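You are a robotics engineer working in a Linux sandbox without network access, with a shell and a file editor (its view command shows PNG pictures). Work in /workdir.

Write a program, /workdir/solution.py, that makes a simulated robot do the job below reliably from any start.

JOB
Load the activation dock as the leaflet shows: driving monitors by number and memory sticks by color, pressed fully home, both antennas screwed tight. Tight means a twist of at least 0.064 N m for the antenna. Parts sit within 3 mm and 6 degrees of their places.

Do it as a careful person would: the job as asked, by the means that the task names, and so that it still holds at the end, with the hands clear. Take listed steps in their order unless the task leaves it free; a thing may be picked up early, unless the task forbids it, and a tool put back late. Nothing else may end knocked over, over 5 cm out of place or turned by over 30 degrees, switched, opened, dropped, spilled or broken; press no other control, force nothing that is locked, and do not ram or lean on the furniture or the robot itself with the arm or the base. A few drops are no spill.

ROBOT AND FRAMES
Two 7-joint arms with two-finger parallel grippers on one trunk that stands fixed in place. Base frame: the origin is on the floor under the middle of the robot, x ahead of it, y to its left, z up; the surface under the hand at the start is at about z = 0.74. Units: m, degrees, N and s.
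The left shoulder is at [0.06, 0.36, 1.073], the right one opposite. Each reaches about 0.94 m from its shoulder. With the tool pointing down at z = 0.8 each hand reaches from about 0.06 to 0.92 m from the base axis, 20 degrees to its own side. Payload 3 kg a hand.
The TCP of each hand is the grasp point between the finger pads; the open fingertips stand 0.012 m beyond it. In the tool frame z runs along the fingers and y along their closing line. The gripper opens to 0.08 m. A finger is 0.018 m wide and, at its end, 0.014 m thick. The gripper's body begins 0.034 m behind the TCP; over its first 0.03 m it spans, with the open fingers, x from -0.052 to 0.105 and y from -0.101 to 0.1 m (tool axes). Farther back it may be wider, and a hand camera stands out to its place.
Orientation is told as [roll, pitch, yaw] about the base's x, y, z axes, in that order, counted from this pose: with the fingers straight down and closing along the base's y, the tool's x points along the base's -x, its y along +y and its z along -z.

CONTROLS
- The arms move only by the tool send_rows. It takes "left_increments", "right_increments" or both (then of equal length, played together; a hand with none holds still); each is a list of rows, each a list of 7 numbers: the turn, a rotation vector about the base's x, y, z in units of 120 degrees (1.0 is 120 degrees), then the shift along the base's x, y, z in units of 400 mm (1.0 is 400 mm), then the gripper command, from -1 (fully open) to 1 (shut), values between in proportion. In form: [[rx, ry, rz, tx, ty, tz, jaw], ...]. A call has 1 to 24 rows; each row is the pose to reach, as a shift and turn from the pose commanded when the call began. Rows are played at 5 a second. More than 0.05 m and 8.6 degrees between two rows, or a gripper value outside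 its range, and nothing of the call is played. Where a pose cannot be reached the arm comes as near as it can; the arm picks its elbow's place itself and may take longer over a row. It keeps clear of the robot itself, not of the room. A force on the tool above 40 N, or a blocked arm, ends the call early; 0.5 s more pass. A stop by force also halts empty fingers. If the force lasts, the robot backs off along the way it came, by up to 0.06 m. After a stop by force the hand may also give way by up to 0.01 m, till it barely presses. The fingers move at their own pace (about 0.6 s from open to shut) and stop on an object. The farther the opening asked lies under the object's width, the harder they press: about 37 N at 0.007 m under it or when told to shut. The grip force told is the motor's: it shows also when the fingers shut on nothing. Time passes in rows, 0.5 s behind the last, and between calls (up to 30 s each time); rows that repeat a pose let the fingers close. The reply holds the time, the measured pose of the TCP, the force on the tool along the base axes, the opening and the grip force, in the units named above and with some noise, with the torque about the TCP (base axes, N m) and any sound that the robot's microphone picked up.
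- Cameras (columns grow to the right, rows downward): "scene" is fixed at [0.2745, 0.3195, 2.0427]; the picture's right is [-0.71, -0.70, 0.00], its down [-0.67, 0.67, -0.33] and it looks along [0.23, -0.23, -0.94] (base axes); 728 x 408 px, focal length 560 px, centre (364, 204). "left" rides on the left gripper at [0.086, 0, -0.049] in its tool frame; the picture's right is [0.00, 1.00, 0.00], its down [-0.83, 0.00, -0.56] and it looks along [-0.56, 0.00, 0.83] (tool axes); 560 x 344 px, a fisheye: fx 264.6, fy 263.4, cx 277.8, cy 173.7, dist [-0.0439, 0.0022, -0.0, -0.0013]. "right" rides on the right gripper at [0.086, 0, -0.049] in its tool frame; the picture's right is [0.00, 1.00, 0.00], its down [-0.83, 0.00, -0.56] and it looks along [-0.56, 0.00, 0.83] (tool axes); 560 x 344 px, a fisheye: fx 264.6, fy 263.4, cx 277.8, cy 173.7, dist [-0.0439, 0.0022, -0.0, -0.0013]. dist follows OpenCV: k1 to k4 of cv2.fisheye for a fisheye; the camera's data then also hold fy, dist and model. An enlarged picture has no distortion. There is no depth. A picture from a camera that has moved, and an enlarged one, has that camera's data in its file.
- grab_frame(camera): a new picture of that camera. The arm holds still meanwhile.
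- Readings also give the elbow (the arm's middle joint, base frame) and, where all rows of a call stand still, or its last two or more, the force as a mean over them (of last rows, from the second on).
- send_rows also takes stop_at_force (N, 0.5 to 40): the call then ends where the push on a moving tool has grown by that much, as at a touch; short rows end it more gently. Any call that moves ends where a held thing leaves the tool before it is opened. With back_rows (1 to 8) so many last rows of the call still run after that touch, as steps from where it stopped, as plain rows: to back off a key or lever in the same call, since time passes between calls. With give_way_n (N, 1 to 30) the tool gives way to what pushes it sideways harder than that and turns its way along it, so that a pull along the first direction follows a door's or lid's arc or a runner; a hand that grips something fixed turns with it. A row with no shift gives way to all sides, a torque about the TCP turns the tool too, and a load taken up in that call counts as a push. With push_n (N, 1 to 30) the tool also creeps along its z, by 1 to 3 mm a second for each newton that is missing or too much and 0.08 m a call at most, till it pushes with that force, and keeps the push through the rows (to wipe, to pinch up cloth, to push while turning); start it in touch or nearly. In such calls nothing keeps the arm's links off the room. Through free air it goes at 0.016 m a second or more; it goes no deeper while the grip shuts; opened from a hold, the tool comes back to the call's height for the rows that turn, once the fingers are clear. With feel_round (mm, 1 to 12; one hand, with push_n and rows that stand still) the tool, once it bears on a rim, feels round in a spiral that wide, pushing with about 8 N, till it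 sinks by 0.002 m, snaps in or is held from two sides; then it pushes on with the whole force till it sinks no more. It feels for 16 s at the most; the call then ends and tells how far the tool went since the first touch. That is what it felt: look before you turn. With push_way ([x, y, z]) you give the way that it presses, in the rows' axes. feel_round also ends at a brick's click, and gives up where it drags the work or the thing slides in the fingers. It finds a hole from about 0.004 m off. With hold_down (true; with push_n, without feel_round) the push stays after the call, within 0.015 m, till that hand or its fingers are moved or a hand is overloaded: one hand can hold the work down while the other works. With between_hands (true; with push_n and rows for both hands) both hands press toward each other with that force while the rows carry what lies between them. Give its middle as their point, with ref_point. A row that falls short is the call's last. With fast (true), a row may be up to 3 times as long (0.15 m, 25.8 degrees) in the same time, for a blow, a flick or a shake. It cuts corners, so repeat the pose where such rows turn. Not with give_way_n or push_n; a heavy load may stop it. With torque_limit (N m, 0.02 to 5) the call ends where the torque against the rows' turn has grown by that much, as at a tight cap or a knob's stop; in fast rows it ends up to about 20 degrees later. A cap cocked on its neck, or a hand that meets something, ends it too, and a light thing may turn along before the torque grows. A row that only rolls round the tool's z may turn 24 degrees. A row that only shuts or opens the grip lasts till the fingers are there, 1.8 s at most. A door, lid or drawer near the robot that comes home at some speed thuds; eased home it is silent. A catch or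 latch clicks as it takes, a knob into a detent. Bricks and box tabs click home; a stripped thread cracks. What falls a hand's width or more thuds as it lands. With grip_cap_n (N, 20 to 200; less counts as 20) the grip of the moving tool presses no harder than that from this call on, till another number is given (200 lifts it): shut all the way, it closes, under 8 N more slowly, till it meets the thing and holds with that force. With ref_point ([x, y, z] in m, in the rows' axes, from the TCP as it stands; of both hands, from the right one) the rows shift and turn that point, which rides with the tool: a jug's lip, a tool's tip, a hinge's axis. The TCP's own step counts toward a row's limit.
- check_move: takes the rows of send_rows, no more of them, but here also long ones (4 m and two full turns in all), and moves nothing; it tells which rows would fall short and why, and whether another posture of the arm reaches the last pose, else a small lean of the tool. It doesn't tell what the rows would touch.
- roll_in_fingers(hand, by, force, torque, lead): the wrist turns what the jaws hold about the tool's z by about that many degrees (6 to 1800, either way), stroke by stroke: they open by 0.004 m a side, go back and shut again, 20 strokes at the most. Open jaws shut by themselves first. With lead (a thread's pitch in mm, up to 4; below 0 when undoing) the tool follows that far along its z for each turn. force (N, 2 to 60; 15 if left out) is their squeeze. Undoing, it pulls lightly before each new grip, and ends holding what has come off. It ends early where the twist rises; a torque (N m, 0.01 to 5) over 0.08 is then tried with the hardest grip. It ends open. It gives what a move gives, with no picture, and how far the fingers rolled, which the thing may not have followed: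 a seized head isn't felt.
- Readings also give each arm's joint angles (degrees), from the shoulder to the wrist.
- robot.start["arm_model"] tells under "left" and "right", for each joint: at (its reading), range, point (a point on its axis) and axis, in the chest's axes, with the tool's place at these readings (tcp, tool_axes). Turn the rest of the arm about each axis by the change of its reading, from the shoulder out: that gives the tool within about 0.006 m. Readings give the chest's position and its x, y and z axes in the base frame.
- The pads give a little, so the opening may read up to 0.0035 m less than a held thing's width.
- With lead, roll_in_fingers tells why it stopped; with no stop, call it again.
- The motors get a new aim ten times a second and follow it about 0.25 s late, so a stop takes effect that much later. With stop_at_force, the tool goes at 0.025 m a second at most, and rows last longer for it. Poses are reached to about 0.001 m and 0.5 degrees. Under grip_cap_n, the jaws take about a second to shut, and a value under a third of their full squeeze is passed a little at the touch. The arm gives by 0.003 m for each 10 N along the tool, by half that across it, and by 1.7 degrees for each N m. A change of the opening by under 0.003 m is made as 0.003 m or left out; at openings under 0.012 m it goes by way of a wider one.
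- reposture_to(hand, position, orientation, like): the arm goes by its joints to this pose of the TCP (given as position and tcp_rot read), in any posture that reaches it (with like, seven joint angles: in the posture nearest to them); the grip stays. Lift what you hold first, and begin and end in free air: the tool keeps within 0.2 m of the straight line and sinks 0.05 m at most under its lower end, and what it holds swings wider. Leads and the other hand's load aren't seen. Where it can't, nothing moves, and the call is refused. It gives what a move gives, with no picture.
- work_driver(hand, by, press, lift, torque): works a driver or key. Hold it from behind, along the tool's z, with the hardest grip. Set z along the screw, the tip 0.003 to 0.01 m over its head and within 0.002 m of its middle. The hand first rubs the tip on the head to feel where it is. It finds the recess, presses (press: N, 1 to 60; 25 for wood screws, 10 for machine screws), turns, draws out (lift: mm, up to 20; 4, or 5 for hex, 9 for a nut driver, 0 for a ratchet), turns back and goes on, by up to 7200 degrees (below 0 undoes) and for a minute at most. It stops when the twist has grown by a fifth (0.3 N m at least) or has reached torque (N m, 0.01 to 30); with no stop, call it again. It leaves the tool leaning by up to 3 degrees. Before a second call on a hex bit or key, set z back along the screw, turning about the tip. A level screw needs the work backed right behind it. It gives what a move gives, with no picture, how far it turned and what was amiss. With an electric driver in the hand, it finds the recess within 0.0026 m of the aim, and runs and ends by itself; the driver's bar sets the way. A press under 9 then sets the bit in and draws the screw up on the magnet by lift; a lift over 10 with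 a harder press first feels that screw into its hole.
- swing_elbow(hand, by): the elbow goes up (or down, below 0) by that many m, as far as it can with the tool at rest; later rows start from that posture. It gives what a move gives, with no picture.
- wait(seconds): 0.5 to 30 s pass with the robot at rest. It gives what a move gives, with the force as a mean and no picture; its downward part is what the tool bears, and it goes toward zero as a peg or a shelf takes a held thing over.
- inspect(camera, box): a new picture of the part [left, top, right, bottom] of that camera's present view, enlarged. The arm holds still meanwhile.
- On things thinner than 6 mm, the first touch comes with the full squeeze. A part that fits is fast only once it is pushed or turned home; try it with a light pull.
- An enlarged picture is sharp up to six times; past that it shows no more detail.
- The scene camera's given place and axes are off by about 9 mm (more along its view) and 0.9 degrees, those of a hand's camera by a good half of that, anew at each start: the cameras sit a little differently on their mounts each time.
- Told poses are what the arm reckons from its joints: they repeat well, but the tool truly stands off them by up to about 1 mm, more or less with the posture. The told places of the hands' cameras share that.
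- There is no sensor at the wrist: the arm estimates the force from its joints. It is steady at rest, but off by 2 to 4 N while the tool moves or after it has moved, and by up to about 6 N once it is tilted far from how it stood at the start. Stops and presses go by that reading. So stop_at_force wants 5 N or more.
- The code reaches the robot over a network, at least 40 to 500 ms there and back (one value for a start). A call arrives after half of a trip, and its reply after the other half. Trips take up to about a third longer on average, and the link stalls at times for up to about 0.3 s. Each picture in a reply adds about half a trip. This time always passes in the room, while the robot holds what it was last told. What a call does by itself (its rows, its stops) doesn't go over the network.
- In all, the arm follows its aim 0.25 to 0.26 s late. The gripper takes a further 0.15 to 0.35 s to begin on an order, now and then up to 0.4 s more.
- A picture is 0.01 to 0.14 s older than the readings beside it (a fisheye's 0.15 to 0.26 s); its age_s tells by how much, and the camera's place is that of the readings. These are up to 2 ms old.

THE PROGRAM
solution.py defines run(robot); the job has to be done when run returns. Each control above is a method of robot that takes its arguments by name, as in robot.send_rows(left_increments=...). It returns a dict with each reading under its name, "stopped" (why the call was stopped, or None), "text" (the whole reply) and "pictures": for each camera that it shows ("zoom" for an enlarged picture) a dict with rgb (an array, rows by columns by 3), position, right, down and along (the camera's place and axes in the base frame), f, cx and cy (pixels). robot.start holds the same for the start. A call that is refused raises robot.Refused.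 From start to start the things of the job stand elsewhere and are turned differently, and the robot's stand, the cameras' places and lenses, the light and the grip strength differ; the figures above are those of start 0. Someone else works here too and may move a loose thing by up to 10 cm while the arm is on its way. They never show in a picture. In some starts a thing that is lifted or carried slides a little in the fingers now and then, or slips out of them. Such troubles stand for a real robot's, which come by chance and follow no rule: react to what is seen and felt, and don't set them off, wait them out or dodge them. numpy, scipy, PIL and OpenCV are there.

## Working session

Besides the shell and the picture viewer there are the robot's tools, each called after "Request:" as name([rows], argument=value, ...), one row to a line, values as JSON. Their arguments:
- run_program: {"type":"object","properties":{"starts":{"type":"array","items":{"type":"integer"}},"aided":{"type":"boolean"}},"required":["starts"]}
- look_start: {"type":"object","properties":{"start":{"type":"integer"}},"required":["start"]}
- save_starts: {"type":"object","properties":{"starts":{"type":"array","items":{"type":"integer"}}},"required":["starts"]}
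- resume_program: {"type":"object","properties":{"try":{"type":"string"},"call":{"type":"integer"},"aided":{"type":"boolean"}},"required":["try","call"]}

Start 0 reads:
time_s: 0.0
left_position: [0.5789, 0.1733, 1.0872]
left_tcp_rot: [0.0, 0.0, 0.0]
left_ft_force: [0.0, 0.0, 0.0]
left_moment: [0.0, 0.0, 0.0]
left_width: 0.08
left_grasp_force: 0.0
left_joint angles: [15.3, 0.0, 4.5, 116.2, 0.0, 63.9, 19.8]
left_elbow: [0.137, 0.332, 1.3888]
right_position: [0.5855, -0.31, 1.0303]
right_tcp_rot: [0.0, -0.1, 0.0]
right_ft_force: [0.0, 0.0, 0.0]
right_moment: [0.0, 0.0, 0.0]
right_width: 0.08
right_grasp_force: 0.1
right_joint angles: [4.2, -0.9, 1.2, 125.9, 0.0, 54.9, 5.4]
right_elbow: [0.1369, -0.353, 1.39]
chest position: [-0.0001, 0.0001, 1.073]
chest axes: [[1.0, -0.0002, 0.0], [0.0002, 1.0, 0.0], [0.0, 0.0, 1.0]]
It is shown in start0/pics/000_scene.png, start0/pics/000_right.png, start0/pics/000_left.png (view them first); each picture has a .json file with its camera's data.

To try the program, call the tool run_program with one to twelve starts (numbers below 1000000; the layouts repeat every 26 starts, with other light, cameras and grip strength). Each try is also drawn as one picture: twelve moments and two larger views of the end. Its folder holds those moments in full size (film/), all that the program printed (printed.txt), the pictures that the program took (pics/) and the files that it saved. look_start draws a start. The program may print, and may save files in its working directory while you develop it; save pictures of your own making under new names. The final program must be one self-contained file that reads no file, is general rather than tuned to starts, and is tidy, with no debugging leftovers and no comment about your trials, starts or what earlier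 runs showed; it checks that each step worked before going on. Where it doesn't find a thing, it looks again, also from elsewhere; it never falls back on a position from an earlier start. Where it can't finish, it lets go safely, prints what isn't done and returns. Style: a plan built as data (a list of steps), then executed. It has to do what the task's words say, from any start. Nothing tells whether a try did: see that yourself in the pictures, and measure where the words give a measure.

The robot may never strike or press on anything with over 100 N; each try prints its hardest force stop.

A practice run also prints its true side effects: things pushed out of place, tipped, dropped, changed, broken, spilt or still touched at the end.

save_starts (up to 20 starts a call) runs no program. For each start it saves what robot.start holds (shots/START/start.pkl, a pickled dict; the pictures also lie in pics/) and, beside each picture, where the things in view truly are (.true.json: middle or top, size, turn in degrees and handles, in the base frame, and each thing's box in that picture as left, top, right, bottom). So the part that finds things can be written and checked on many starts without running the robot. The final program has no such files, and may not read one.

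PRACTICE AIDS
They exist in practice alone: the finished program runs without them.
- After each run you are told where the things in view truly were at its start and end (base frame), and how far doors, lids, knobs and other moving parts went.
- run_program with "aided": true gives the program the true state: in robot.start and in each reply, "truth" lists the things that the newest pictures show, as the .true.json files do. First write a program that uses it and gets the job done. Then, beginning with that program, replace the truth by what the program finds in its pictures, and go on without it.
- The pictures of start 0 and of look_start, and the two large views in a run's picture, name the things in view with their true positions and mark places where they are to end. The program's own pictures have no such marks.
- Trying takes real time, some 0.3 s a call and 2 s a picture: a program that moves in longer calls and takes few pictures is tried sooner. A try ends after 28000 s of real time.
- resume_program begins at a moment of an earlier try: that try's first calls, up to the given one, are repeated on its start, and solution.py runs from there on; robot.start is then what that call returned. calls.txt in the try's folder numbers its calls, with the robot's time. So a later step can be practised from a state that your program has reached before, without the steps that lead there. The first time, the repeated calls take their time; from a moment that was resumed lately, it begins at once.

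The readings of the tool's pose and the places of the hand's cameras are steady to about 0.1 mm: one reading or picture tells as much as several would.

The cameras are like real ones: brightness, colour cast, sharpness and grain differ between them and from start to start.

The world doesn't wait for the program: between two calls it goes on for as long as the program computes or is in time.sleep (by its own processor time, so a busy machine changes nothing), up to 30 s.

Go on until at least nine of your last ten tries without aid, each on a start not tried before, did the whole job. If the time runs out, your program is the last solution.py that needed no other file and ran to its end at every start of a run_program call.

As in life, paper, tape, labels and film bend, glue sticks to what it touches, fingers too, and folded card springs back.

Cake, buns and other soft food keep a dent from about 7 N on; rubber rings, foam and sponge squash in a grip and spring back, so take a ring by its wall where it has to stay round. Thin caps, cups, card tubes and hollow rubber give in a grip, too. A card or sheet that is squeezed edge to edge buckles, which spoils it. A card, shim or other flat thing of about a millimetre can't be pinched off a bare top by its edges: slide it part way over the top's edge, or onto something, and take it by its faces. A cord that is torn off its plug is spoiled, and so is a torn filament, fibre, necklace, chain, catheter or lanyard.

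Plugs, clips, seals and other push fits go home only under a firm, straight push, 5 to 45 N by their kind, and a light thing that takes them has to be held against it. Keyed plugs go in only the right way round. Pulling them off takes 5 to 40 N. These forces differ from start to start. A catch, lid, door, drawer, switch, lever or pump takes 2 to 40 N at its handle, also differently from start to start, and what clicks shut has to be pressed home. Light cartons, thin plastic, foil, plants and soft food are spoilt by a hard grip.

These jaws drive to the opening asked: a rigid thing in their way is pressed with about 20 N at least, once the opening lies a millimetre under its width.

```bash
cd /workdir; ls -laR . | head -50; cat start0/pics/*.json; nproc; free -g; python3 -V; pip list 2>/dev/null
```

```text
.:
total 16
drwxr-xr-x  4 agent agent 4096 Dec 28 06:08 .
drwxr-xr-x 22 root  root  4096 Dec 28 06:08 ..
drwxr-xr-x  2 agent agent 4096 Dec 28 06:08 pics
drwxr-xr-x  3 agent agent 4096 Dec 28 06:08 start0

./pics:
total 8
drwxr-xr-x 2 agent agent 4096 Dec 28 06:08 .
drwxr-xr-x 4 agent agent 4096 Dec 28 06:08 ..

./start0:
total 12
drwxr-xr-x 3 agent agent 4096 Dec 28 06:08 .
drwxr-xr-x 4 agent agent 4096 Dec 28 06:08 ..
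drwxr-xr-x 2 agent agent 4096 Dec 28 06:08 pics

./start0/pics:
total 1080
drwxr-xr-x 2 agent agent   4096 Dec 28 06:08 .
drwxr-xr-x 3 agent agent   4096 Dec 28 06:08 ..
-rw-r--r-- 1 agent agent    269 Jan  1  1970 000_left.json
-rw-r--r-- 1 agent agent 307990 Jan  1  1970 000_left.png
-rw-r--r-- 1 agent agent    272 Jan  1  1970 000_right.json
-rw-r--r-- 1 agent agent 279620 Jan  1  1970 000_right.png
-rw-r--r-- 1 agent agent    199 Jan  1  1970 000_scene.json
-rw-r--r-- 1 agent agent 490036 Jan  1  1970 000_scene.png
{"position": [0.4924, 0.1737, 1.1365], "right": [-0.001, 1.0, 0.0001], "down": [0.8272, 0.0008, 0.5619], "along": [0.5619, 0.0006, -0.8272], "f": 264.6, "cx": 277.8, "cy": 173.7, "fy": 263.4, "dist": [-0.0439, 0.0022, -0.0, -0.0013], "model": "fisheye", "age_s": 0.214}{"position": [0.4995, -0.3105, 1.0796], "right": [-0.0002, 1.0, 0.0008], "down": [0.8262, -0.0003, 0.5634], "along": [0.5634, 0.0008, -0.8262], "f": 264.6, "cx": 277.8, "cy": 173.7, "fy": 263.4, "dist": [-0.0439, 0.0022, -0.0, -0.0013], "model": "fisheye", "age_s": 0.197}{"position": [0.2745, 0.3195, 2.0427], "right": [-0.7093, -0.7049, 0.0], "down": [-0.6652, 0.6694, -0.3308], "along": [0.2332, -0.2346, -0.9437], "f": 560.5, "cx": 364.0, "cy": 204.0, "age_s": 0.065}2
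               total        used        free      shared  buff/cache   available
Mem:               3           0           3           0           0           3
Swap:              0           0           0
Python 3.13.15
```

View /workdir/start0/pics/000_scene.png

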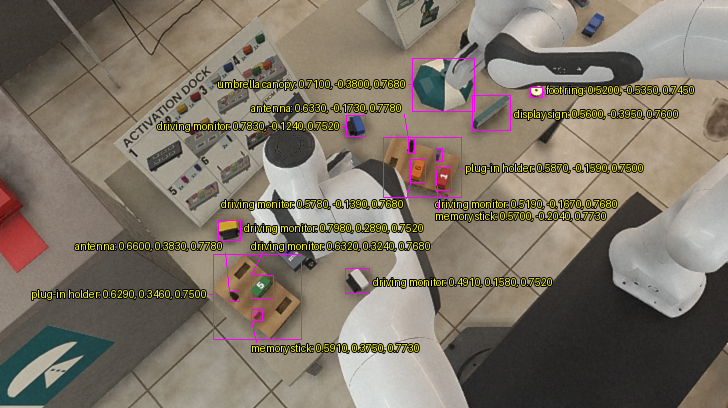

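View /workdir/start0/pics/000_right.png

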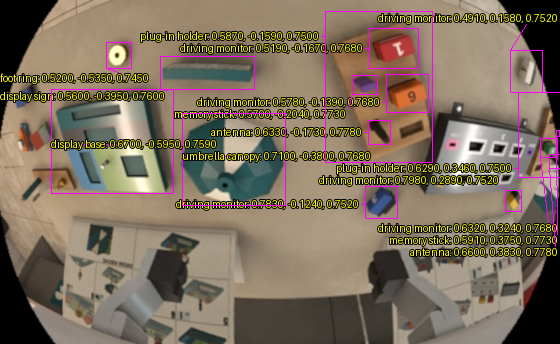

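View /workdir/start0/pics/000_left.png

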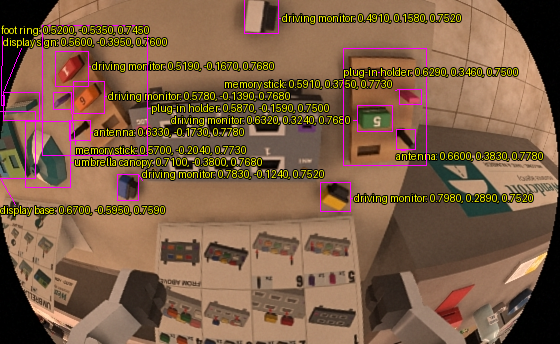

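Request:
save_starts(starts=[0,1,2,3,4,5,6,7,8,9,10,11,12])

```text
shots/0: start.pkl, pics/000_scene.true.json, pics/000_right.true.json, pics/000_left.true.json
shots/1: start.pkl, pics/000_scene.true.json, pics/000_right.true.json, pics/000_left.true.json
shots/2: start.pkl, pics/000_scene.true.json, pics/000_right.true.json, pics/000_left.true.json
shots/3: start.pkl, pics/000_scene.true.json, pics/000_right.true.json, pics/000_left.true.json
shots/4: start.pkl, pics/000_scene.true.json, pics/000_right.true.json, pics/000_left.true.json
shots/5: start.pkl, pics/000_scene.true.json, pics/000_right.true.json, pics/000_left.true.json
shots/6: start.pkl, pics/000_scene.true.json, pics/000_right.true.json, pics/000_left.true.json
shots/7: start.pkl, pics/000_scene.true.json, pics/000_right.true.json, pics/000_left.true.json
shots/8: start.pkl, pics/000_scene.true.json, pics/000_right.true.json, pics/000_left.true.json
shots/9: start.pkl, pics/000_scene.true.json, pics/000_right.true.json, pics/000_left.true.json
shots/10: start.pkl, pics/000_scene.true.json, pics/000_right.true.json, pics/000_left.true.json
shots/11: start.pkl, pics/000_scene.true.json, pics/000_right.true.json, pics/000_left.true.json
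shots/12: start.pkl, pics/000_scene.true.json, pics/000_right.true.json, pics/000_left.true.json
```

Request:
look_start(start=1)

```text
time_s: 0.0
left_position: [0.5953, 0.1028, 1.0652]
left_tcp_rot: [0.0, 0.1, 0.0]
left_ft_force: [0.0, 0.0, 0.0]
left_moment: [0.0, 0.0, 0.0]
left_width: 0.0799
left_grasp_force: 0.0
left_joint angles: [20.4, 8.2, 5.5, 109.0, -0.9, 63.0, 26.3]
left_elbow: [0.1759, 0.308, 1.3741]
right_position: [0.5523, -0.4214, 1.0985]
right_tcp_rot: [0.0, 0.0, 0.0]
right_ft_force: [0.0, 0.0, 0.0]
right_moment: [0.0, 0.0, 0.0]
right_width: 0.0799
right_grasp_force: 0.1
right_joint angles: [-6.6, -9.9, -0.5, 125.8, -0.1, 64.1, -7.0]
right_elbow: [0.086, -0.3642, 1.3991]
chest position: [0.0, -0.0002, 1.0732]
chest axes: [[1.0, -0.0002, 0.0], [0.0002, 1.0, 0.0], [0.0, 0.0, 1.0]]
pictures: runs/002_start1/pics/000_scene.png, runs/002_start1/pics/000_right.png, runs/002_start1/pics/000_left.png
```

```bash
cd /workdir; ls . shots/0 shots/0/pics runs/*; cat shots/0/pics/000_left.true.json; echo; cat shots/0/pics/000_scene.true.json; python3 -c "
import pickle
d=pickle.load(open('shots/0/start.pkl','rb'))
for k,v in d.items():
    if k=='pictures':
        for c,p in v.items(): print(c,{a:(b if a!='rgb' else b.shape) for a,b in p.items()})
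    else: print(k,v)
"
```

```text
.:
pics
runs
shots
start0

runs/002_start1:
pics

shots/0:
pics
start.pkl

shots/0/pics:
000_left.json
000_left.png
000_left.true.json
000_right.json
000_right.png
000_right.true.json
000_scene.json
000_scene.png
000_scene.true.json
{"time_s": 0.0, "things": [{"name": "driving monitor", "centre": [0.519, -0.167, 0.768], "size": [0.046, 0.024, 0.04], "yaw": -64.0, "tilt": 0, "foot_top_z": [0.748, 0.788], "box": [55, 51, 88, 86]}, {"name": "driving monitor", "centre": [0.798, 0.289, 0.752], "size": [0.046, 0.024, 0.04], "yaw": 58.0, "tilt": 90, "foot_top_z": [0.74, 0.764], "box": [320, 182, 350, 211]}, {"name": "driving monitor", "centre": [0.783, -0.124, 0.752], "size": [0.046, 0.024, 0.04], "yaw": -27.0, "tilt": 90, "foot_top_z": [0.74, 0.764], "box": [117, 174, 138, 200]}, {"name": "driving monitor", "centre": [0.491, 0.158, 0.752], "size": [0.046, 0.024, 0.04], "yaw": -8.0, "tilt": 90, "foot_top_z": [0.74, 0.764], "box": [244, -1, 278, 33]}, {"name": "driving monitor", "centre": [0.632, 0.324, 0.768], "size": [0.046, 0.024, 0.04], "yaw": -84.0, "tilt": 0, "foot_top_z": [0.748, 0.788], "box": [357, 105, 392, 131]}, {"name": "driving monitor", "centre": [0.578, -0.139, 0.768], "size": [0.046, 0.024, 0.04], "yaw": -64.0, "tilt": 0, "foot_top_z": [0.748, 0.788], "box": [73, 81, 104, 113]}, {"name": "memory stick", "centre": [0.57, -0.204, 0.773], "size": [0.019, 0.009, 0.05], "yaw": -64.0, "tilt": 0, "foot_top_z": [0.748, 0.798], "box": [53, 92, 71, 109]}, {"name": "memory stick", "centre": [0.591, 0.375, 0.773], "size": [0.019, 0.009, 0.05], "yaw": -84.0, "tilt": 0, "foot_top_z": [0.748, 0.798], "box": [399, 89, 421, 104]}, {"name": "antenna", "centre": [0.633, -0.173, 0.778], "size": [0.013, 0.013, 0.062], "yaw": -64.0, "tilt": 0, "foot_top_z":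 [0.747, 0.809], "box": [69, 120, 90, 140]}, {"name": "antenna", "centre": [0.66, 0.383, 0.778], "size": [0.013, 0.013, 0.062], "yaw": -84.0, "tilt": 0, "foot_top_z": [0.747, 0.809], "box": [396, 129, 415, 149]}, {"name": "display sign", "centre": [0.56, -0.395, 0.76], "size": [0.11, 0.014, 0.04], "yaw": -96.0, "tilt": 0, "foot_top_z": [0.74, 0.78], "box": [3, 92, 39, 120]}, {"name": "umbrella canopy", "centre": [0.71, -0.38, 0.768], "size": [0.164, 0.164, 0.057], "yaw": -90.0, "tilt": 0, "foot_top_z": [0.74, 0.797], "box": [25, 121, 70, 187]}, {"name": "plug-in holder", "centre": [0.587, -0.159, 0.75], "size": [0.106, 0.18, 0.02], "yaw": -64.0, "tilt": 0, "foot_top_z": [0.74, 0.76], "box": [42, 25, 147, 155]}, {"name": "foot ring", "centre": [0.52, -0.535, 0.745], "size": [0.03, 0.03, 0.01], "yaw": -90.0, "tilt": 0, "foot_top_z": [0.74, 0.75], "box": [1, 95, 4, 105]}, {"name": "plug-in holder", "centre": [0.629, 0.346, 0.75], "size": [0.106, 0.18, 0.02], "yaw": -84.0, "tilt": 0, "foot_top_z": [0.74, 0.76], "box": [343, 48, 426, 165]}, {"name": "display base", "centre": [0.67, -0.595, 0.759], "size": [0.2, 0.17, 0.039], "yaw": -90.0, "tilt": 0, "foot_top_z": [0.74, 0.779], "box": [-5, 111, 35, 178]}]}
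{"time_s": 0.0, "things": [{"name": "driving monitor", "centre": [0.519, -0.167, 0.768], "size": [0.046, 0.024, 0.04], "yaw": -64.0, "tilt": 0, "foot_top_z": [0.748, 0.788], "box": [435, 167, 451, 190]}, {"name": "driving monitor", "centre": [0.798, 0.289, 0.752], "size": [0.046, 0.024, 0.04], "yaw": 58.0, "tilt": 90, "foot_top_z": [0.74, 0.764], "box": [218, 220, 240, 240]}, {"name": "driving monitor", "centre": [0.783, -0.124, 0.752], "size": [0.046, 0.024, 0.04], "yaw": -27.0, "tilt": 90, "foot_top_z": [0.74, 0.764], "box": [346, 115, 365, 136]}, {"name": "driving monitor", "centre": [0.491, 0.158, 0.752], "size": [0.046, 0.024, 0.04], "yaw": -8.0, "tilt": 90, "foot_top_z": [0.74, 0.764], "box": [345, 268, 369, 293]}, {"name": "driving monitor", "centre": [0.632, 0.324, 0.768], "size": [0.046, 0.024, 0.04], "yaw": -84.0, "tilt": 0, "foot_top_z": [0.748, 0.788], "box": [251, 275, 273, 298]}, {"name": "driving monitor", "centre": [0.578, -0.139, 0.768], "size": [0.046, 0.024, 0.04], "yaw": -64.0, "tilt": 0, "foot_top_z": [0.748, 0.788], "box": [410, 159, 425, 182]}, {"name": "memory stick", "centre": [0.57, -0.204, 0.773], "size": [0.019, 0.009, 0.05], "yaw": -64.0, "tilt": 0, "foot_top_z": [0.748, 0.798], "box": [435, 148, 442, 161]}, {"name": "memory stick", "centre": [0.591, 0.375, 0.773], "size": [0.019, 0.009, 0.05], "yaw": -84.0, "tilt": 0, "foot_top_z": [0.748, 0.798], "box": [251, 309, 262, 320]}, {"name": "antenna", "centre": [0.633, -0.173, 0.778], "size": [0.013, 0.013, 0.062], "yaw": -64.0, "tilt": 0, "foot_top_z": [0.747, 0.809], "box": [408, 139, 414, 153]}, {"name": "antenna", "centre": [0.66, 0.383, 0.778], "size": [0.013, 0.013, 0.062], "yaw": -84.0, "tilt": 0, "foot_top_z": [0.747, 0.809], "box": [229, 291, 239, 301]}, {"name": "display sign", "centre":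 [0.56, -0.395, 0.76], "size": [0.11, 0.014, 0.04], "yaw": -96.0, "tilt": 0, "foot_top_z": [0.74, 0.78], "box": [472, 95, 510, 130]}, {"name": "umbrella canopy", "centre": [0.71, -0.38, 0.768], "size": [0.164, 0.164, 0.057], "yaw": -90.0, "tilt": 0, "foot_top_z": [0.74, 0.797], "box": [412, 58, 474, 111]}, {"name": "plug-in holder", "centre": [0.587, -0.159, 0.75], "size": [0.106, 0.18, 0.02], "yaw": -64.0, "tilt": 0, "foot_top_z": [0.74, 0.76], "box": [383, 137, 461, 197]}, {"name": "foot ring", "centre": [0.52, -0.535, 0.745], "size": [0.03, 0.03, 0.01], "yaw": -90.0, "tilt": 0, "foot_top_z": [0.74, 0.75], "box": [530, 87, 542, 97]}, {"name": "plug-in holder", "centre": [0.629, 0.346, 0.75], "size": [0.106, 0.18, 0.02], "yaw": -84.0, "tilt": 0, "foot_top_z": [0.74, 0.76], "box": [213, 254, 301, 339]}, {"name": "display base", "centre": [0.67, -0.595, 0.759], "size": [0.2, 0.17, 0.039], "yaw": -90.0, "tilt": 0, "foot_top_z": [0.74, 0.779]}]}stopped None
text time_s: 0.0
left_position: [0.5789, 0.1733, 1.0872]
left_tcp_rot: [0.0, 0.0, 0.0]
left_ft_force: [0.0, 0.0, 0.0]
left_moment: [0.0, 0.0, 0.0]
left_width: 0.08
left_grasp_force: 0.0
left_joint angles: [15.3, 0.0, 4.5, 116.2, 0.0, 63.9, 19.8]
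left_elbow: [0.137, 0.332, 1.3888]
right_position: [0.5855, -0.31, 1.0303]
right_tcp_rot: [0.0, -0.1, 0.0]
right_ft_force: [0.0, 0.0, 0.0]
right_moment: [0.0, 0.0, 0.0]
right_width: 0.08
right_grasp_force: 0.1
right_joint angles: [4.2, -0.9, 1.2, 125.9, 0.0, 54.9, 5.4]
right_elbow: [0.1369, -0.353, 1.39]
chest position: [-0.0001, 0.0001, 1.073]
chest axes: [[1.0, -0.0002, 0.0], [0.0002, 1.0, 0.0], [0.0, 0.0, 1.0]]
time_s 0.0
left_position [0.5789, 0.1733, 1.0872]
left_tcp_rot [0.0, 0.0, 0.0]
left_ft_force [0.0, 0.0, 0.0]
left_moment [0.0, 0.0, 0.0]
left_width 0.08
left_grasp_force 0.0
left_joint angles [15.3, 0.0, 4.5, 116.2, 0.0, 63.9, 19.8]
left_elbow [0.137, 0.332, 1.3888]
right_position [0.5855, -0.31, 1.0303]
right_tcp_rot [0.0, -0.1, 0.0]
right_ft_force [0.0, 0.0, 0.0]
right_moment [0.0, 0.0, 0.0]
right_width 0.08
right_grasp_force 0.1
right_joint angles [4.2, -0.9, 1.2, 125.9, 0.0, 54.9, 5.4]
right_elbow [0.1369, -0.353, 1.39]
chest position [-0.0001, 0.0001, 1.073]
chest axes [[1.0, -0.0002, 0.0], [0.0002, 1.0, 0.0], [0.0, 0.0, 1.0]]
scene {'position': array([0.2745, 0.3195, 2.0427]), 'right': array([-0.7093, -0.7049,  0.    ]), 'down': array([-0.6652,  0.6694, -0.3308]), 'along': array([ 0.2332, -0.2346, -0.9437]), 'f': 560.5, 'cx': 364.0, 'cy': 204.0, 'age_s': 0.065, 'rgb': (408, 728, 3)}
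right {'position': array([ 0.4995, -0.3105,  1.0796]), 'right': array([-2.e-04,  1.e+00,  8.e-04]), 'down': array([ 8.262e-01, -3.000e-04,  5.634e-01]), 'along': array([ 5.634e-01,  8.000e-04, -8.262e-01]), 'f': 264.6, 'cx': 277.8, 'cy': 173.7, 'fy': 263.4, 'dist': array([-0.0439,  0.0022, -0.    , -0.0013]), 'model': 'fisheye', 'age_s': 0.197, 'rgb': (344, 560, 3)}
left {'position': array([0.4924, 0.1737, 1.1365]), 'right': array([-1.e-03,  1.e+00,  1.e-04]), 'down': array([8.272e-01, 8.000e-04, 5.619e-01]), 'along': array([ 5.619e-01,  6.000e-04, -8.272e-01]), 'f': 264.6, 'cx': 277.8, 'cy': 173.7, 'fy': 263.4, 'dist': array([-0.0439,  0.0022, -0.    , -0.0013]), 'model': 'fisheye', 'age_s': 0.214, 'rgb': (344, 560, 3)}
arm_model {'left': {'at': [15.25, -0.05, 4.53, 116.15, 0.03, 63.91, 19.78], 'range': [[-164.0, 164.0], [-99.0, 99.0], [-164.0, 164.0], [6.0, 174.0], [-164.0, 164.0], [-33.0, 179.0], [-209.0, 119.0]], 'point': [[0.06, 0.36, 0.0], [0.06, 0.36, 0.0], [0.0597, 0.3601, 0.316], [0.1374, 0.3322, 0.3161], [0.496, 0.2032, 0.2212], [0.496, 0.2032, 0.2212], [0.5788, 0.1734, 0.1142]], 'axis': [[0.0, 0.0, -1.0], [0.263, 0.9648, 0.0], [0.0008, -0.0002, -1.0], [0.3384, 0.941, 0.0001], [-0.845, 0.3038, 0.44], [0.3382, 0.9411, -0.0004], [0.0003, 0.0003, 1.0]], 'slides': [False, False, False, False, False, False, False], 'tcp': [0.5788, 0.1734, 0.0142], 'tool_axes': [[-1.0, -0.0003, 0.0003], [-0.0003, 1.0, -0.0003], [-0.0003, -0.0003, -1.0]]}, 'right': {'at': [4.18, -0.85, 1.24, 125.91, 0.04, 54.86, 5.43], 'range': [[-164.0, 164.0], [-99.0, 99.0], [-164.0, 164.0], [6.0, 174.0], [-164.0, 164.0], [-33.0, 179.0], [-209.0, 119.0]], 'point': [[0.06, -0.36, 0.0], [0.06, -0.36, 0.0], [0.0553, -0.3603, 0.316], [0.1374, -0.3525, 0.3172], [0.4975, -0.3184, 0.1641], [0.4975, -0.3184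, 0.1641], [0.5853, -0.3101, 0.0573]], 'axis': [[0.0, 0.0, 1.0], [-0.073, 0.9973, 0.0], [-0.0148, -0.0011, 0.9999], [-0.0945, 0.9955, -0.0003], [0.8149, 0.0772, -0.5744], [-0.0941, 0.9956, 0.0003], [0.0013, 0.0004, -1.0]], 'slides': [False, False, False, False, False, False, False], 'tcp': [0.5854, -0.31, -0.0427], 'tool_axes': [[-1.0, 0.0006, -0.0013], [0.0006, 1.0, 0.0004], [0.0013, 0.0004, -1.0]]}}
```

View /workdir/runs/002_start1/pics/000_scene.png

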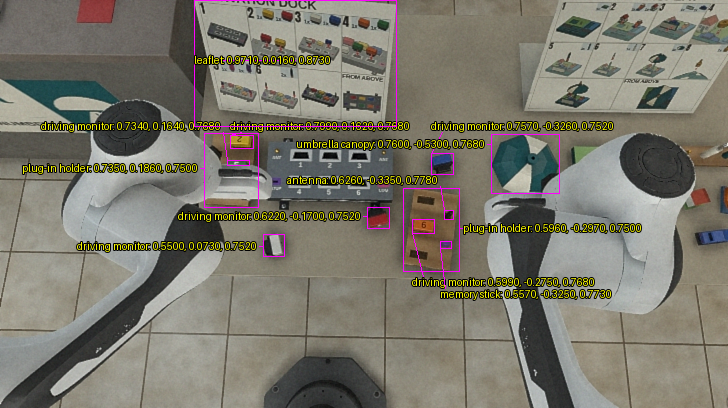

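Request:
save_starts(starts=[13,14,15,16,17,18,19,20,21,22,23,24,25])

```text
shots/13: start.pkl, pics/000_scene.true.json, pics/000_right.true.json, pics/000_left.true.json
shots/14: start.pkl, pics/000_scene.true.json, pics/000_right.true.json, pics/000_left.true.json
shots/15: start.pkl, pics/000_scene.true.json, pics/000_right.true.json, pics/000_left.true.json
shots/16: start.pkl, pics/000_scene.true.json, pics/000_right.true.json, pics/000_left.true.json
shots/17: start.pkl, pics/000_scene.true.json, pics/000_right.true.json, pics/000_left.true.json
shots/18: start.pkl, pics/000_scene.true.json, pics/000_right.true.json, pics/000_left.true.json
shots/19: start.pkl, pics/000_scene.true.json, pics/000_right.true.json, pics/000_left.true.json
shots/20: start.pkl, pics/000_scene.true.json, pics/000_right.true.json, pics/000_left.true.json
shots/21: start.pkl, pics/000_scene.true.json, pics/000_right.true.json, pics/000_left.true.json
shots/22: start.pkl, pics/000_scene.true.json, pics/000_right.true.json, pics/000_left.true.json
shots/23: start.pkl, pics/000_scene.true.json, pics/000_right.true.json, pics/000_left.true.json
shots/24: start.pkl, pics/000_scene.true.json, pics/000_right.true.json, pics/000_left.true.json
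shots/25: start.pkl, pics/000_scene.true.json, pics/000_right.true.json, pics/000_left.true.json
```

```bash
cd /workdir; mkdir -p v; cat > sheet.py <<'E'
import pickle,sys,cv2,numpy as np
def load(s): return pickle.load(open(f'shots/{s}/start.pkl','rb'))
if __name__=='__main__':
    cam=sys.argv[1]; ss=[int(a) for a in sys.argv[3:]]
    ims=[]
    for s in ss:
        im=load(s)['pictures'][cam]['rgb'][:,:,::-1].copy()
        cv2.putText(im,str(s),(5,25),0,0.9,(0,255,255),2); ims.append(im)
    while len(ims)%2: ims.append(ims[0]*0)
    cv2.imwrite(sys.argv[2],np.vstack([np.hstack(ims[i:i+2]) for i in range(0,len(ims),2)]))
E
python3 sheet.py scene v/s1.png 0 1 2 3 4 5; python3 sheet.py left v/l1.png 0 1 2 3 4 5
```

```text
(no output)
```

View /workdir/v/s1.png

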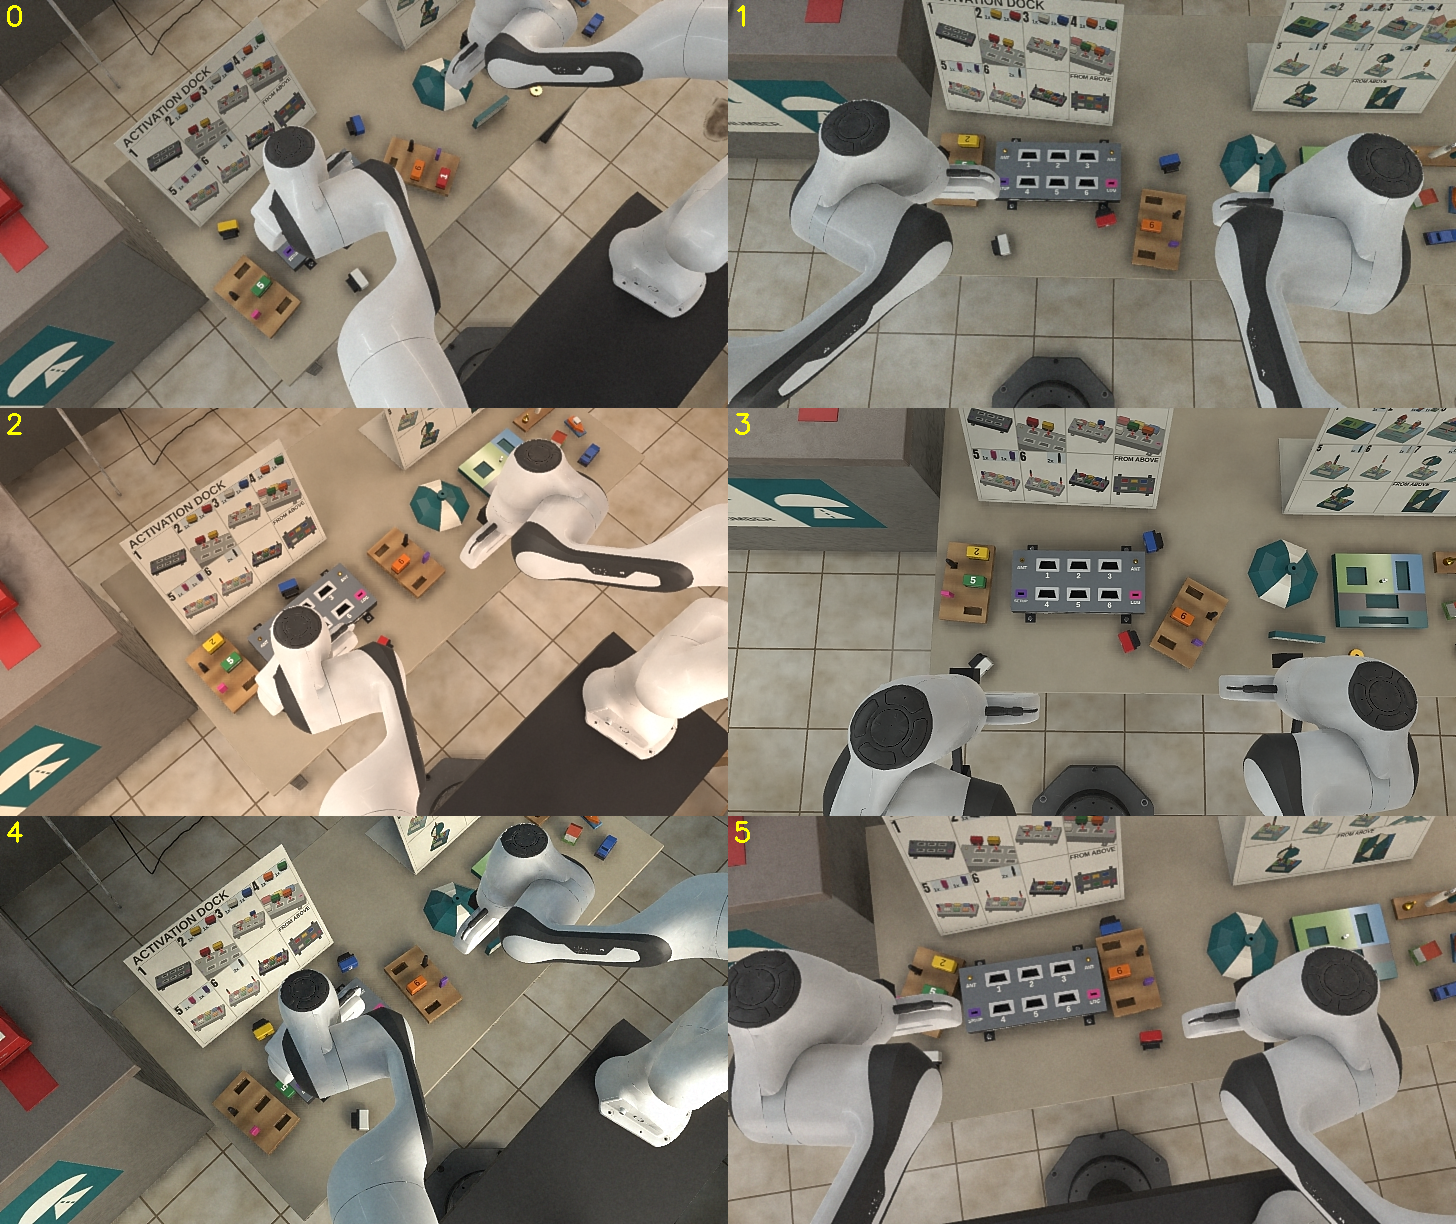

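```bash
cd /workdir; cat > tr.py <<'E'
import json,glob,sys
def truth(s):
    out={}
    for c in ['scene','left','right']:
        for t in json.load(open(f'shots/{s}/pics/000_{c}.true.json'))['things']:
            out[(t['name'],tuple(t.get('centre',t.get('top',[0]))))]=t
    return list(out.values())
if __name__=='__main__':
  from sheet import load
  for s in range(26):
    d=load(s)
    print('---',s,d['left_position'],d['right_position'],d['pictures']['scene']['position'])
    for t in sorted(truth(s),key=lambda t:t['name']):
        if t['name'] in('driving monitor','plug-in holder','leaflet') or 'dock' in t['name'] :
            if t['name']=='driving monitor' and t['tilt']==0 and t['centre'][2]>0.765: continue
            print('   ',t['name'],t['centre'],t['yaw'],t['tilt'], t['size'] if t['name'] not in('driving monitor','plug-in holder') else '')
E
python3 tr.py; python3 -c "
from tr import *
print({t['name'] for s in range(26) for t in truth(s)})"
```

```text
--- 0 [0.5789, 0.1733, 1.0872] [0.5855, -0.31, 1.0303] [0.2745 0.3195 2.0427]
    driving monitor [0.798, 0.289, 0.752] 58.0 90 
    driving monitor [0.783, -0.124, 0.752] -27.0 90 
    driving monitor [0.491, 0.158, 0.752] -8.0 90 
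    plug-in holder [0.587, -0.159, 0.75] -64.0 0 
    plug-in holder [0.629, 0.346, 0.75] -84.0 0 
--- 1 [0.5953, 0.1028, 1.0652] [0.5523, -0.4214, 1.0985] [ 0.4191 -0.152   1.7703]
    driving monitor [0.622, -0.17, 0.752] -74.0 90 
    driving monitor [0.757, -0.326, 0.752] 104.0 90 
    driving monitor [0.55, 0.073, 0.752] 15.0 90 
    leaflet [0.971, 0.016, 0.873] -95.0 0 [0.42, 0.193, 0.265]
    plug-in holder [0.735, 0.186, 0.75] -92.0 0 
    plug-in holder [0.596, -0.297, 0.75] -98.0 0 
--- 2 [0.504, 0.1713, 1.0342] [0.4588, -0.2751, 1.064] [0.2652 0.2849 2.0231]
    driving monitor [0.515, -0.037, 0.752] 107.0 90 
    driving monitor [0.788, 0.033, 0.752] 72.0 90 
    driving monitor [0.58, 0.229, 0.752] 24.0 90 
    plug-in holder [0.645, -0.238, 0.75] -87.0 0 
    plug-in holder [0.725, 0.281, 0.75] -88.0 0 
--- 3 [0.5299, 0.1869, 1.0757] [0.5574, -0.2858, 1.0041] [0.5769 0.0213 1.7437]
    driving monitor [0.649, -0.072, 0.752] -158.0 90 
    driving monitor [0.88, -0.127, 0.752] -166.0 90 
    driving monitor [0.591, 0.263, 0.752] -43.0 90 
    plug-in holder [0.691, -0.206, 0.75] -119.0 0 
    plug-in holder [0.778, 0.299, 0.75] -94.0 0 
--- 4 [0.5599, 0.1175, 1.0477] [0.5028, -0.2951, 1.0331] [0.2856 0.2594 2.0488]
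    driving monitor [0.498, -0.025, 0.752] 76.0 90 
    driving monitor [0.773, 0.146, 0.752] -104.0 90 
    driving monitor [0.752, -0.123, 0.752] -108.0 90 
    driving monitor [0.448, 0.136, 0.752] -45.0 90 
    driving monitor [0.621, 0.208, 0.76] 1.0 0 
    leaflet [0.925, 0.064, 0.873] -93.0 0 [0.42, 0.193, 0.265]
    plug-in holder [0.575, -0.213, 0.75] -98.0 0 
    plug-in holder [0.634, 0.292, 0.75] -86.0 0 
--- 5 [0.5388, 0.2611, 1.0718] [0.4753, -0.2435, 1.0253] [ 0.4217 -0.0033  1.7227]
    driving monitor [0.484, -0.14, 0.752] 87.0 90 
    driving monitor [0.75, -0.094, 0.752] -85.0 90 
    driving monitor [0.516, 0.336, 0.752] 83.0 90 
    plug-in holder [0.639, -0.116, 0.75] -86.0 0 
    plug-in holder [0.665, 0.321, 0.75] -116.0 0 
--- 6 [0.5528, 0.1796, 1.0751] [0.5042, -0.2527, 1.0061] [0.0829 0.6335 1.3389]
    driving monitor [0.471, -0.105, 0.752] -76.0 90 
    driving monitor [0.797, 0.201, 0.752] -143.0 90 
    driving monitor [0.677, -0.126, 0.76] 0.0 0 
    driving monitor [0.501, 0.097, 0.752] 164.0 90 
    plug-in holder [0.605, -0.234, 0.75] -95.0 0 
    plug-in holder [0.608, 0.297, 0.75] -96.0 0 
--- 7 [0.6075, 0.2385, 1.0936] [0.5339, -0.228, 1.0649] [ 0.5109 -0.1323  1.74  ]
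    driving monitor [0.619, 0.007, 0.752] 45.0 90 
    driving monitor [0.899, 0.272, 0.752] 172.0 90 
    driving monitor [0.861, -0.113, 0.752] 14.0 90 
    driving monitor [0.554, 0.137, 0.752] -5.0 90 
    plug-in holder [0.687, -0.222, 0.75] -106.0 0 
    plug-in holder [0.693, 0.292, 0.75] -94.0 0 
--- 8 [0.5583, 0.2741, 1.0639] [0.5381, -0.2028, 1.003] [ 0.4405 -0.0784  1.7454]
    driving monitor [0.521, 0.04, 0.752] -142.0 90 
    driving monitor [0.774, 0.346, 0.752] 78.0 90 
    driving monitor [0.807, 0.043, 0.752] 25.0 90 
    driving monitor [0.526, 0.165, 0.752] -99.0 90 
    plug-in holder [0.681, -0.14, 0.75] -88.0 0 
    plug-in holder [0.624, 0.328, 0.75] -85.0 0 
--- 9 [0.6369, 0.2126, 1.0654] [0.6194, -0.2594, 1.0476] [0.3742 0.3745 2.0488]
    driving monitor [0.549, 0.048, 0.752] -33.0 90 
    driving monitor [0.538, 0.152, 0.752] 22.0 90 
    plug-in holder [0.659, -0.155, 0.75] -91.0 0 
    plug-in holder [0.778, 0.331, 0.75] -98.0 0 
--- 10 [0.5399, 0.1457, 1.0562] [0.5027, -0.2915, 1.0153] [ 0.4206 -0.1557  1.7641]
    driving monitor [0.556, -0.054, 0.752] 38.0 90 
    driving monitor [0.862, 0.224, 0.752] 112.0 90 
    driving monitor [0.836, -0.211, 0.752] -92.0 90 
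    driving monitor [0.582, 0.269, 0.752] 74.0 90 
    plug-in holder [0.632, -0.27, 0.75] -85.0 0 
    plug-in holder [0.71, 0.232, 0.75] -90.0 0 
--- 11 [0.6463, 0.1466, 1.0291] [0.5052, -0.321, 1.0882] [0.3287 0.159  2.0846]
    driving monitor [0.585, -0.005, 0.752] -75.0 90 
    driving monitor [0.817, -0.167, 0.752] 87.0 90 
    driving monitor [0.5, 0.195, 0.752] 68.0 90 
    driving monitor [0.647, 0.212, 0.76] -172.0 0 
    leaflet [0.965, 0.11, 0.873] -98.0 0 [0.42, 0.193, 0.265]
    plug-in holder [0.643, 0.295, 0.75] -91.0 0 
    plug-in holder [0.607, -0.225, 0.75] -75.0 0 
--- 12 [0.573, 0.2941, 0.9968] [0.3861, -0.6241, 1.0078] [ 0.3774 -0.1334  1.9357]
    driving monitor [0.606, 0.046, 0.752] -21.0 90 
    driving monitor [0.897, 0.367, 0.752] 154.0 90 
    driving monitor [0.613, 0.251, 0.752] 46.0 90 
    plug-in holder [0.694, 0.394, 0.75] -83.0 0 
--- 13 [0.5154, 0.1054, 1.0978] [0.4313, -0.3708, 1.0449] [ 0.2689 -0.2381  1.7161]
    driving monitor [0.491, -0.202, 0.752] -15.0 90 
    driving monitor [0.812, 0.23, 0.752] -44.0 90 
    driving monitor [0.477, 0.102, 0.76] -8.0 0 
    plug-in holder [0.602, 0.254, 0.75] -93.0 0 
    plug-in holder [0.68, -0.284, 0.75] -109.0 0 
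--- 14 [0.59, 0.1346, 1.0209] [0.4721, -0.3753, 1.0333] [ 0.4081 -0.2991  1.6911]
    driving monitor [0.567, -0.213, 0.752] 179.0 90 
    driving monitor [0.79, 0.1, 0.752] 150.0 90 
    driving monitor [0.807, -0.267, 0.752] -128.0 90 
    driving monitor [0.531, 0.068, 0.752] 146.0 90 
    plug-in holder [0.66, 0.182, 0.75] -90.0 0 
    plug-in holder [0.66, -0.292, 0.75] -90.0 0 
--- 15 [0.6137, 0.2105, 1.089] [0.5279, -0.3044, 1.0688] [ 0.2668 -0.118   1.7325]
    driving monitor [0.437, -0.078, 0.752] -167.0 90 
    driving monitor [0.795, 0.239, 0.752] 8.0 90 
    driving monitor [0.439, 0.15, 0.752] 105.0 90 
    plug-in holder [0.61, 0.282, 0.75] -90.0 0 
    plug-in holder [0.647, -0.199, 0.75] -96.0 0 
--- 16 [0.5388, 0.1112, 1.03] [0.5529, -0.4032, 1.0626] [ 0.5504 -0.2088  1.7466]
    driving monitor [0.546, -0.176, 0.752] 128.0 90 
    driving monitor [0.823, 0.177, 0.752] 1.0 90 
    driving monitor [0.838, -0.208, 0.752] 66.0 90 
    driving monitor [0.552, 0.077, 0.752] -104.0 90 
    driving monitor [0.632, 0.034, 0.76] -36.0 0 
    plug-in holder [0.631, 0.246, 0.75] -94.0 0 
    plug-in holder [0.653, -0.278, 0.75] -91.0 0 
--- 17 [0.5006, 0.1395, 1.0584] [0.4916, -0.258, 1.0258] [0.1754 0.1512 2.0263]
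    driving monitor [0.552, -0.039, 0.752] -25.0 90 
    driving monitor [0.74, -0.217, 0.752] 105.0 90 
    driving monitor [0.496, 0.27, 0.752] -102.0 90 
    plug-in holder [0.581, -0.209, 0.75] -94.0 0 
    plug-in holder [0.706, 0.286, 0.75] -85.0 0 
--- 18 [0.5805, 0.2051, 1.0623] [0.543, -0.3112, 0.9985] [ 0.259  -0.0948  1.7019]
    driving monitor [0.466, -0.094, 0.752] -80.0 90 
    driving monitor [0.761, 0.247, 0.752] 93.0 90 
    driving monitor [0.77, -0.024, 0.752] -19.0 90 
    driving monitor [0.456, 0.125, 0.752] -112.0 90 
    plug-in holder [0.665, -0.197, 0.75] -70.0 0 
    plug-in holder [0.608, 0.297, 0.75] -87.0 0 
--- 19 [0.6258, 0.1313, 1.0746] [0.4823, -0.3491, 1.0763] [ 0.3549 -0.2012  1.674 ]
    driving monitor [0.59, -0.089, 0.752] 157.0 90 
    driving monitor [0.83, 0.142, 0.752] -138.0 90 
    driving monitor [0.838, -0.206, 0.752] 61.0 90 
    driving monitor [0.586, 0.004, 0.752] 90.0 90 
    plug-in holder [0.676, 0.184, 0.75] -91.0 0 
    plug-in holder [0.767, -0.327, 0.75] -102.0 0 
--- 20 [0.6205, 0.1532, 1.0927] [0.4353, -0.3102, 1.0084] [ 0.5116 -0.0072  1.7767]
    driving monitor [0.552, -0.018, 0.752] 58.0 90 
    driving monitor [0.842, 0.207, 0.752] 121.0 90 
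    driving monitor [0.832, -0.237, 0.752] -136.0 90 
    driving monitor [0.576, 0.117, 0.752] -167.0 90 
    driving monitor [0.79, 0.194, 0.752] 72.0 90 
    plug-in holder [0.634, -0.259, 0.75] -106.0 0 
    plug-in holder [0.674, 0.24, 0.75] -92.0 0 
--- 21 [0.4809, 0.0645, 1.0454] [0.454, -0.2718, 1.019] [0.4518 0.0418 1.7567]
    driving monitor [0.514, -0.111, 0.752] -2.0 90 
    driving monitor [0.773, 0.128, 0.755] -89.0 90 
    driving monitor [0.518, 0.112, 0.752] 34.0 90 
    plug-in holder [0.679, -0.261, 0.75] -95.0 0 
    plug-in holder [0.665, 0.229, 0.75] -93.0 0 
--- 22 [0.4299, 0.5585, 1.0754] [0.4848, -0.3501, 1.0262] [0.3742 0.1968 1.8532]
    driving monitor [0.576, -0.176, 0.752] 143.0 90 
    driving monitor [0.599, 0.199, 0.752] 43.0 90 
    plug-in holder [0.721, -0.316, 0.75] -124.0 0 
--- 23 [0.3952, 0.6132, 0.9925] [0.48, -0.2614, 1.0828] [0.4092 0.4695 1.792 ]
    driving monitor [0.549, -0.098, 0.752] -80.0 90 
    driving monitor [0.779, 0.283, 0.752] 123.0 90 
    driving monitor [0.57, 0.109, 0.76] -177.0 0 
    driving monitor [0.628, -0.013, 0.76] 17.0 0 
    plug-in holder [0.769, -0.207, 0.75] -95.0 0 
--- 24 [0.6133, 0.2718, 1.035] [0.5271, -0.2779, 1.009] [ 0.4996 -0.2295  1.724 ]
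    driving monitor [0.575, -0.052, 0.752] 70.0 90 
    driving monitor [0.821, 0.25, 0.752] -64.0 90 
    driving monitor [0.777, -0.156, 0.752] -153.0 90 
    driving monitor [0.551, 0.206, 0.752] 151.0 90 
    plug-in holder [0.665, -0.187, 0.75] -68.0 0 
    plug-in holder [0.735, 0.343, 0.75] -85.0 0 
--- 25 [0.6286, 0.2271, 1.0899] [0.5034, -0.2728, 1.0747] [ 0.4287 -0.0879  1.7298]
    driving monitor [0.529, -0.045, 0.753] 71.0 79 
    driving monitor [0.614, 0.21, 0.76] 175.0 0 
    driving monitor [0.749, -0.17, 0.752] 126.0 90 
    driving monitor [0.461, 0.178, 0.752] 69.0 90 
    leaflet [0.927, 0.017, 0.873] -81.0 0 [0.42, 0.193, 0.265]
    plug-in holder [0.638, 0.306, 0.75] -93.0 0 
    plug-in holder [0.605, -0.169, 0.75] -88.0 0 
{'display sign', 'driving monitor', 'umbrella canopy', 'display base', 'memory stick', 'foot ring', 'display house', 'display car', 'leaflet', 'plug-in holder', 'antenna'}
```

```bash
cd /workdir; cat > solution.py <<'E'
import numpy as np
def run(robot):
    s=robot.start
    print(s.keys())
    print(s.get('truth'))
    r=robot.inspect(camera='scene',box=[220,0,460,110]); print(r['text'])
    print({k:v for k,v in r['pictures']['zoom'].items() if k!='rgb'}, r['pictures']['zoom']['rgb'].shape, r['pictures'].keys())
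    r=robot.inspect(camera='scene',box=[270,120,440,230]); print(r['text'])
    r=robot.reposture_to(hand='left',position=[0.72,0.05,0.98],orientation=[0,-30,0]); print(r['text'])
    r=robot.grab_frame(camera='left'); print(r['text'])
    r=robot.inspect(camera='left',box=[130,60,430,290]); print(r['text'])
    print({k:v for k,v in r['pictures']['zoom'].items() if k!='rgb'}, r['pictures']['zoom']['rgb'].shape)
    r=robot.reposture_to(hand='left',position=[0.66,0.03,0.88],orientation=[0,0,0]); print(r['text'])
    r=robot.grab_frame(camera='left'); print(r['text'])
    r=robot.inspect(camera='left',box=[180,40,380,200]); print(r['text'])
    r=robot.send_rows(left_increments=[[0,0,0,0,0,0.1,-1]]); print(r['text']); print(r.keys(), r['pictures'].keys())
E
```

```text
(no output)
```

Request:
run_program(starts=[3], aided=true)

```text
start 3: the program ran to its end; ended at 6 s after 9 calls; force stops 0; side effects: none; picture: runs/004_start3/film.png
truly, at the start (base frame, m): driving monitor middle [0.649, -0.072, 0.752], turned -158.0 degrees; driving monitor middle [0.841, 0.273, 0.768], turned 86.0 degrees; driving monitor middle [0.88, -0.127, 0.752], turned -166.0 degrees; driving monitor middle [0.591, 0.263, 0.752], turned -43.0 degrees; driving monitor middle [0.776, 0.278, 0.768], turned -94.0 degrees; driving monitor middle [0.702, -0.187, 0.768], turned -119.0 degrees; memory stick middle [0.644, -0.218, 0.773], turned -119.0 degrees; memory stick middle [0.745, 0.335, 0.773], turned -94.0 degrees; antenna middle [0.705, -0.252, 0.778], turned -119.0 degrees; antenna middle [0.815, 0.33, 0.778], turned -94.0 degrees; plug-in holder middle [0.691, -0.206, 0.75], turned -119.0 degrees; display sign middle [0.66, -0.445, 0.76], turned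 -96.0 degrees; umbrella canopy middle [0.81, -0.43, 0.768], turned -90.0 degrees; foot ring middle [0.62, -0.585, 0.745], turned -90.0 degrees; plug-in holder middle [0.778, 0.299, 0.75], turned -94.0 degrees
truly, at the end (base frame, m): driving monitor middle [0.649, -0.072, 0.752], turned -158.0 degrees; driving monitor middle [0.841, 0.273, 0.768], turned 86.0 degrees; driving monitor middle [0.88, -0.127, 0.752], turned -166.0 degrees; driving monitor middle [0.591, 0.263, 0.752], turned -43.0 degrees; driving monitor middle [0.776, 0.278, 0.768], turned -94.0 degrees; driving monitor middle [0.702, -0.187, 0.768], turned -119.0 degrees; memory stick middle [0.644, -0.218, 0.773], turned -119.0 degrees; memory stick middle [0.745, 0.335, 0.773], turned -94.0 degrees; antenna middle [0.705, -0.252, 0.778], turned -119.0 degrees; antenna middle [0.815, 0.33, 0.778], turned -94.0 degrees; plug-in holder middle [0.691, -0.206, 0.75], turned -119.0 degrees; display sign middle [0.66, -0.445, 0.76], turned -96.0 degrees; plug-in holder middle [0.778, 0.299, 0.75], turned -94.0 degrees; umbrella canopy middle [0.81, -0.43, 0.768], turned -90.0 degrees; foot ring middle [0.62, -0.585, 0.745], turned -90.0 degrees; leaflet middle [1.065, 0.072, 0.873], turned -92.0 degrees
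 -0.7]
right_moment: [0.11, -0.21, 0.0]
right_width: 0.08
right_grasp_force: 0.0
right_joint angles: [5.1, -2.8, 3.3, 132.5, 0.3, 50.3, 8.3]
right_elbow: [0.126, -0.3491, 1.3931]
chest position: [-0.0001, -0.0003, 1.073]
chest axes: [[1.0, -0.0002, 0.0], [0.0002, 1.0, 0.0001], [0.0, -0.0001, 1.0]]
taken
1.48 times; it has an f, cx and cy of its own
{'position': array([0.6208, 0.0503, 0.9797]), 'right': array([ 0.0011,  1.    , -0.0026]), 'down': array([0.4327, 0.0019, 0.9016]), 'along': array([ 0.9016, -0.0021, -0.4327]), 'f': 392.1, 'cx': 274.3, 'cy': 276.8, 'age_s': 0.184} (560, 560, 3)
time_s: 4.4
left_position: [0.6596, 0.0298, 0.8802]
left_tcp_rot: [-0.2, 0.0, -0.1]
left_ft_force: [-0.6, 0.3, 1.1]
left_moment: [0.0, 0.11, 0.26]
left_width: 0.08
left_grasp_force: 0.0
left_joint angles: [16.2, 37.3, 14.7, 94.9, -11.4, 49.1, 35.4]
left_elbow: [0.2989, 0.2689, 1.2761]
right_position: [0.5574, -0.2858, 1.0041]
right_tcp_rot: [0.1, 0.0, -0.1]
right_ft_force: [-0.9, 0.2, -2.2]
right_moment: [-0.14, -0.17, 0.06]
right_width: 0.08
right_grasp_force: 0.1
right_joint angles: [5.1, -2.8, 3.3, 132.5, 0.4, 50.3, 8.3]
right_elbow: [0.126, -0.3491, 1.3931]
chest position: [-0.0001, -0.0002, 1.073]
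chest axes: [[1.0, 0.0, 0.0], [0.0, 1.0, 0.0], [0.0, 0.0, 1.0]]
taken
2.36 times; it has an f, cx and cy of its own
time_s: 5.8
left_position: [0.6602, 0.0309, 0.92]
left_tcp_rot: [-0.2, -0.1, 0.0]
left_ft_force: [-1.4, -0.4, -0.7]
left_moment: [0.02, -0.18, 0.24]
left_width: 0.08
left_grasp_force: 0.1
left_joint angles: [15.8, 33.7, 15.2, 94.5, -10.4, 53.0, 34.8]
left_elbow: [0.2869, 0.273, 1.2921]
right_position: [0.5576, -0.2858, 1.004]
right_tcp_rot: [0.1, 0.1, -0.1]
right_ft_force: [-2.0, 0.6, -3.5]
right_moment: [-0.19, -0.25, 0.13]
right_width: 0.08
right_grasp_force: 0.0
right_joint angles: [5.1, -2.8, 3.3, 132.5, 0.4, 50.4, 8.3]
right_elbow: [0.126, -0.3491, 1.3931]
left joints allow a turn about the tool's z of: [270.0, -110.0]
chest position: [0.0001, -0.0002, 1.073]
chest axes: [[1.0, 0.0, -0.0002], [0.0, 1.0, 0.0], [0.0002, 0.0, 1.0]]
dict_keys(['stopped', 'text', 'time_s', 'left_position', 'left_tcp_rot', 'left_ft_force', 'left_moment', 'left_width', 'left_grasp_force', 'left_joint angles', 'left_elbow', 'right_position', 'right_tcp_rot', 'right_ft_force', 'right_moment', 'right_width', 'right_grasp_force', 'right_joint angles', 'right_elbow', "left joints allow a turn about the tool's z of", 'chest position', 'chest axes', 'truth', 'pictures']) dict_keys([])
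```

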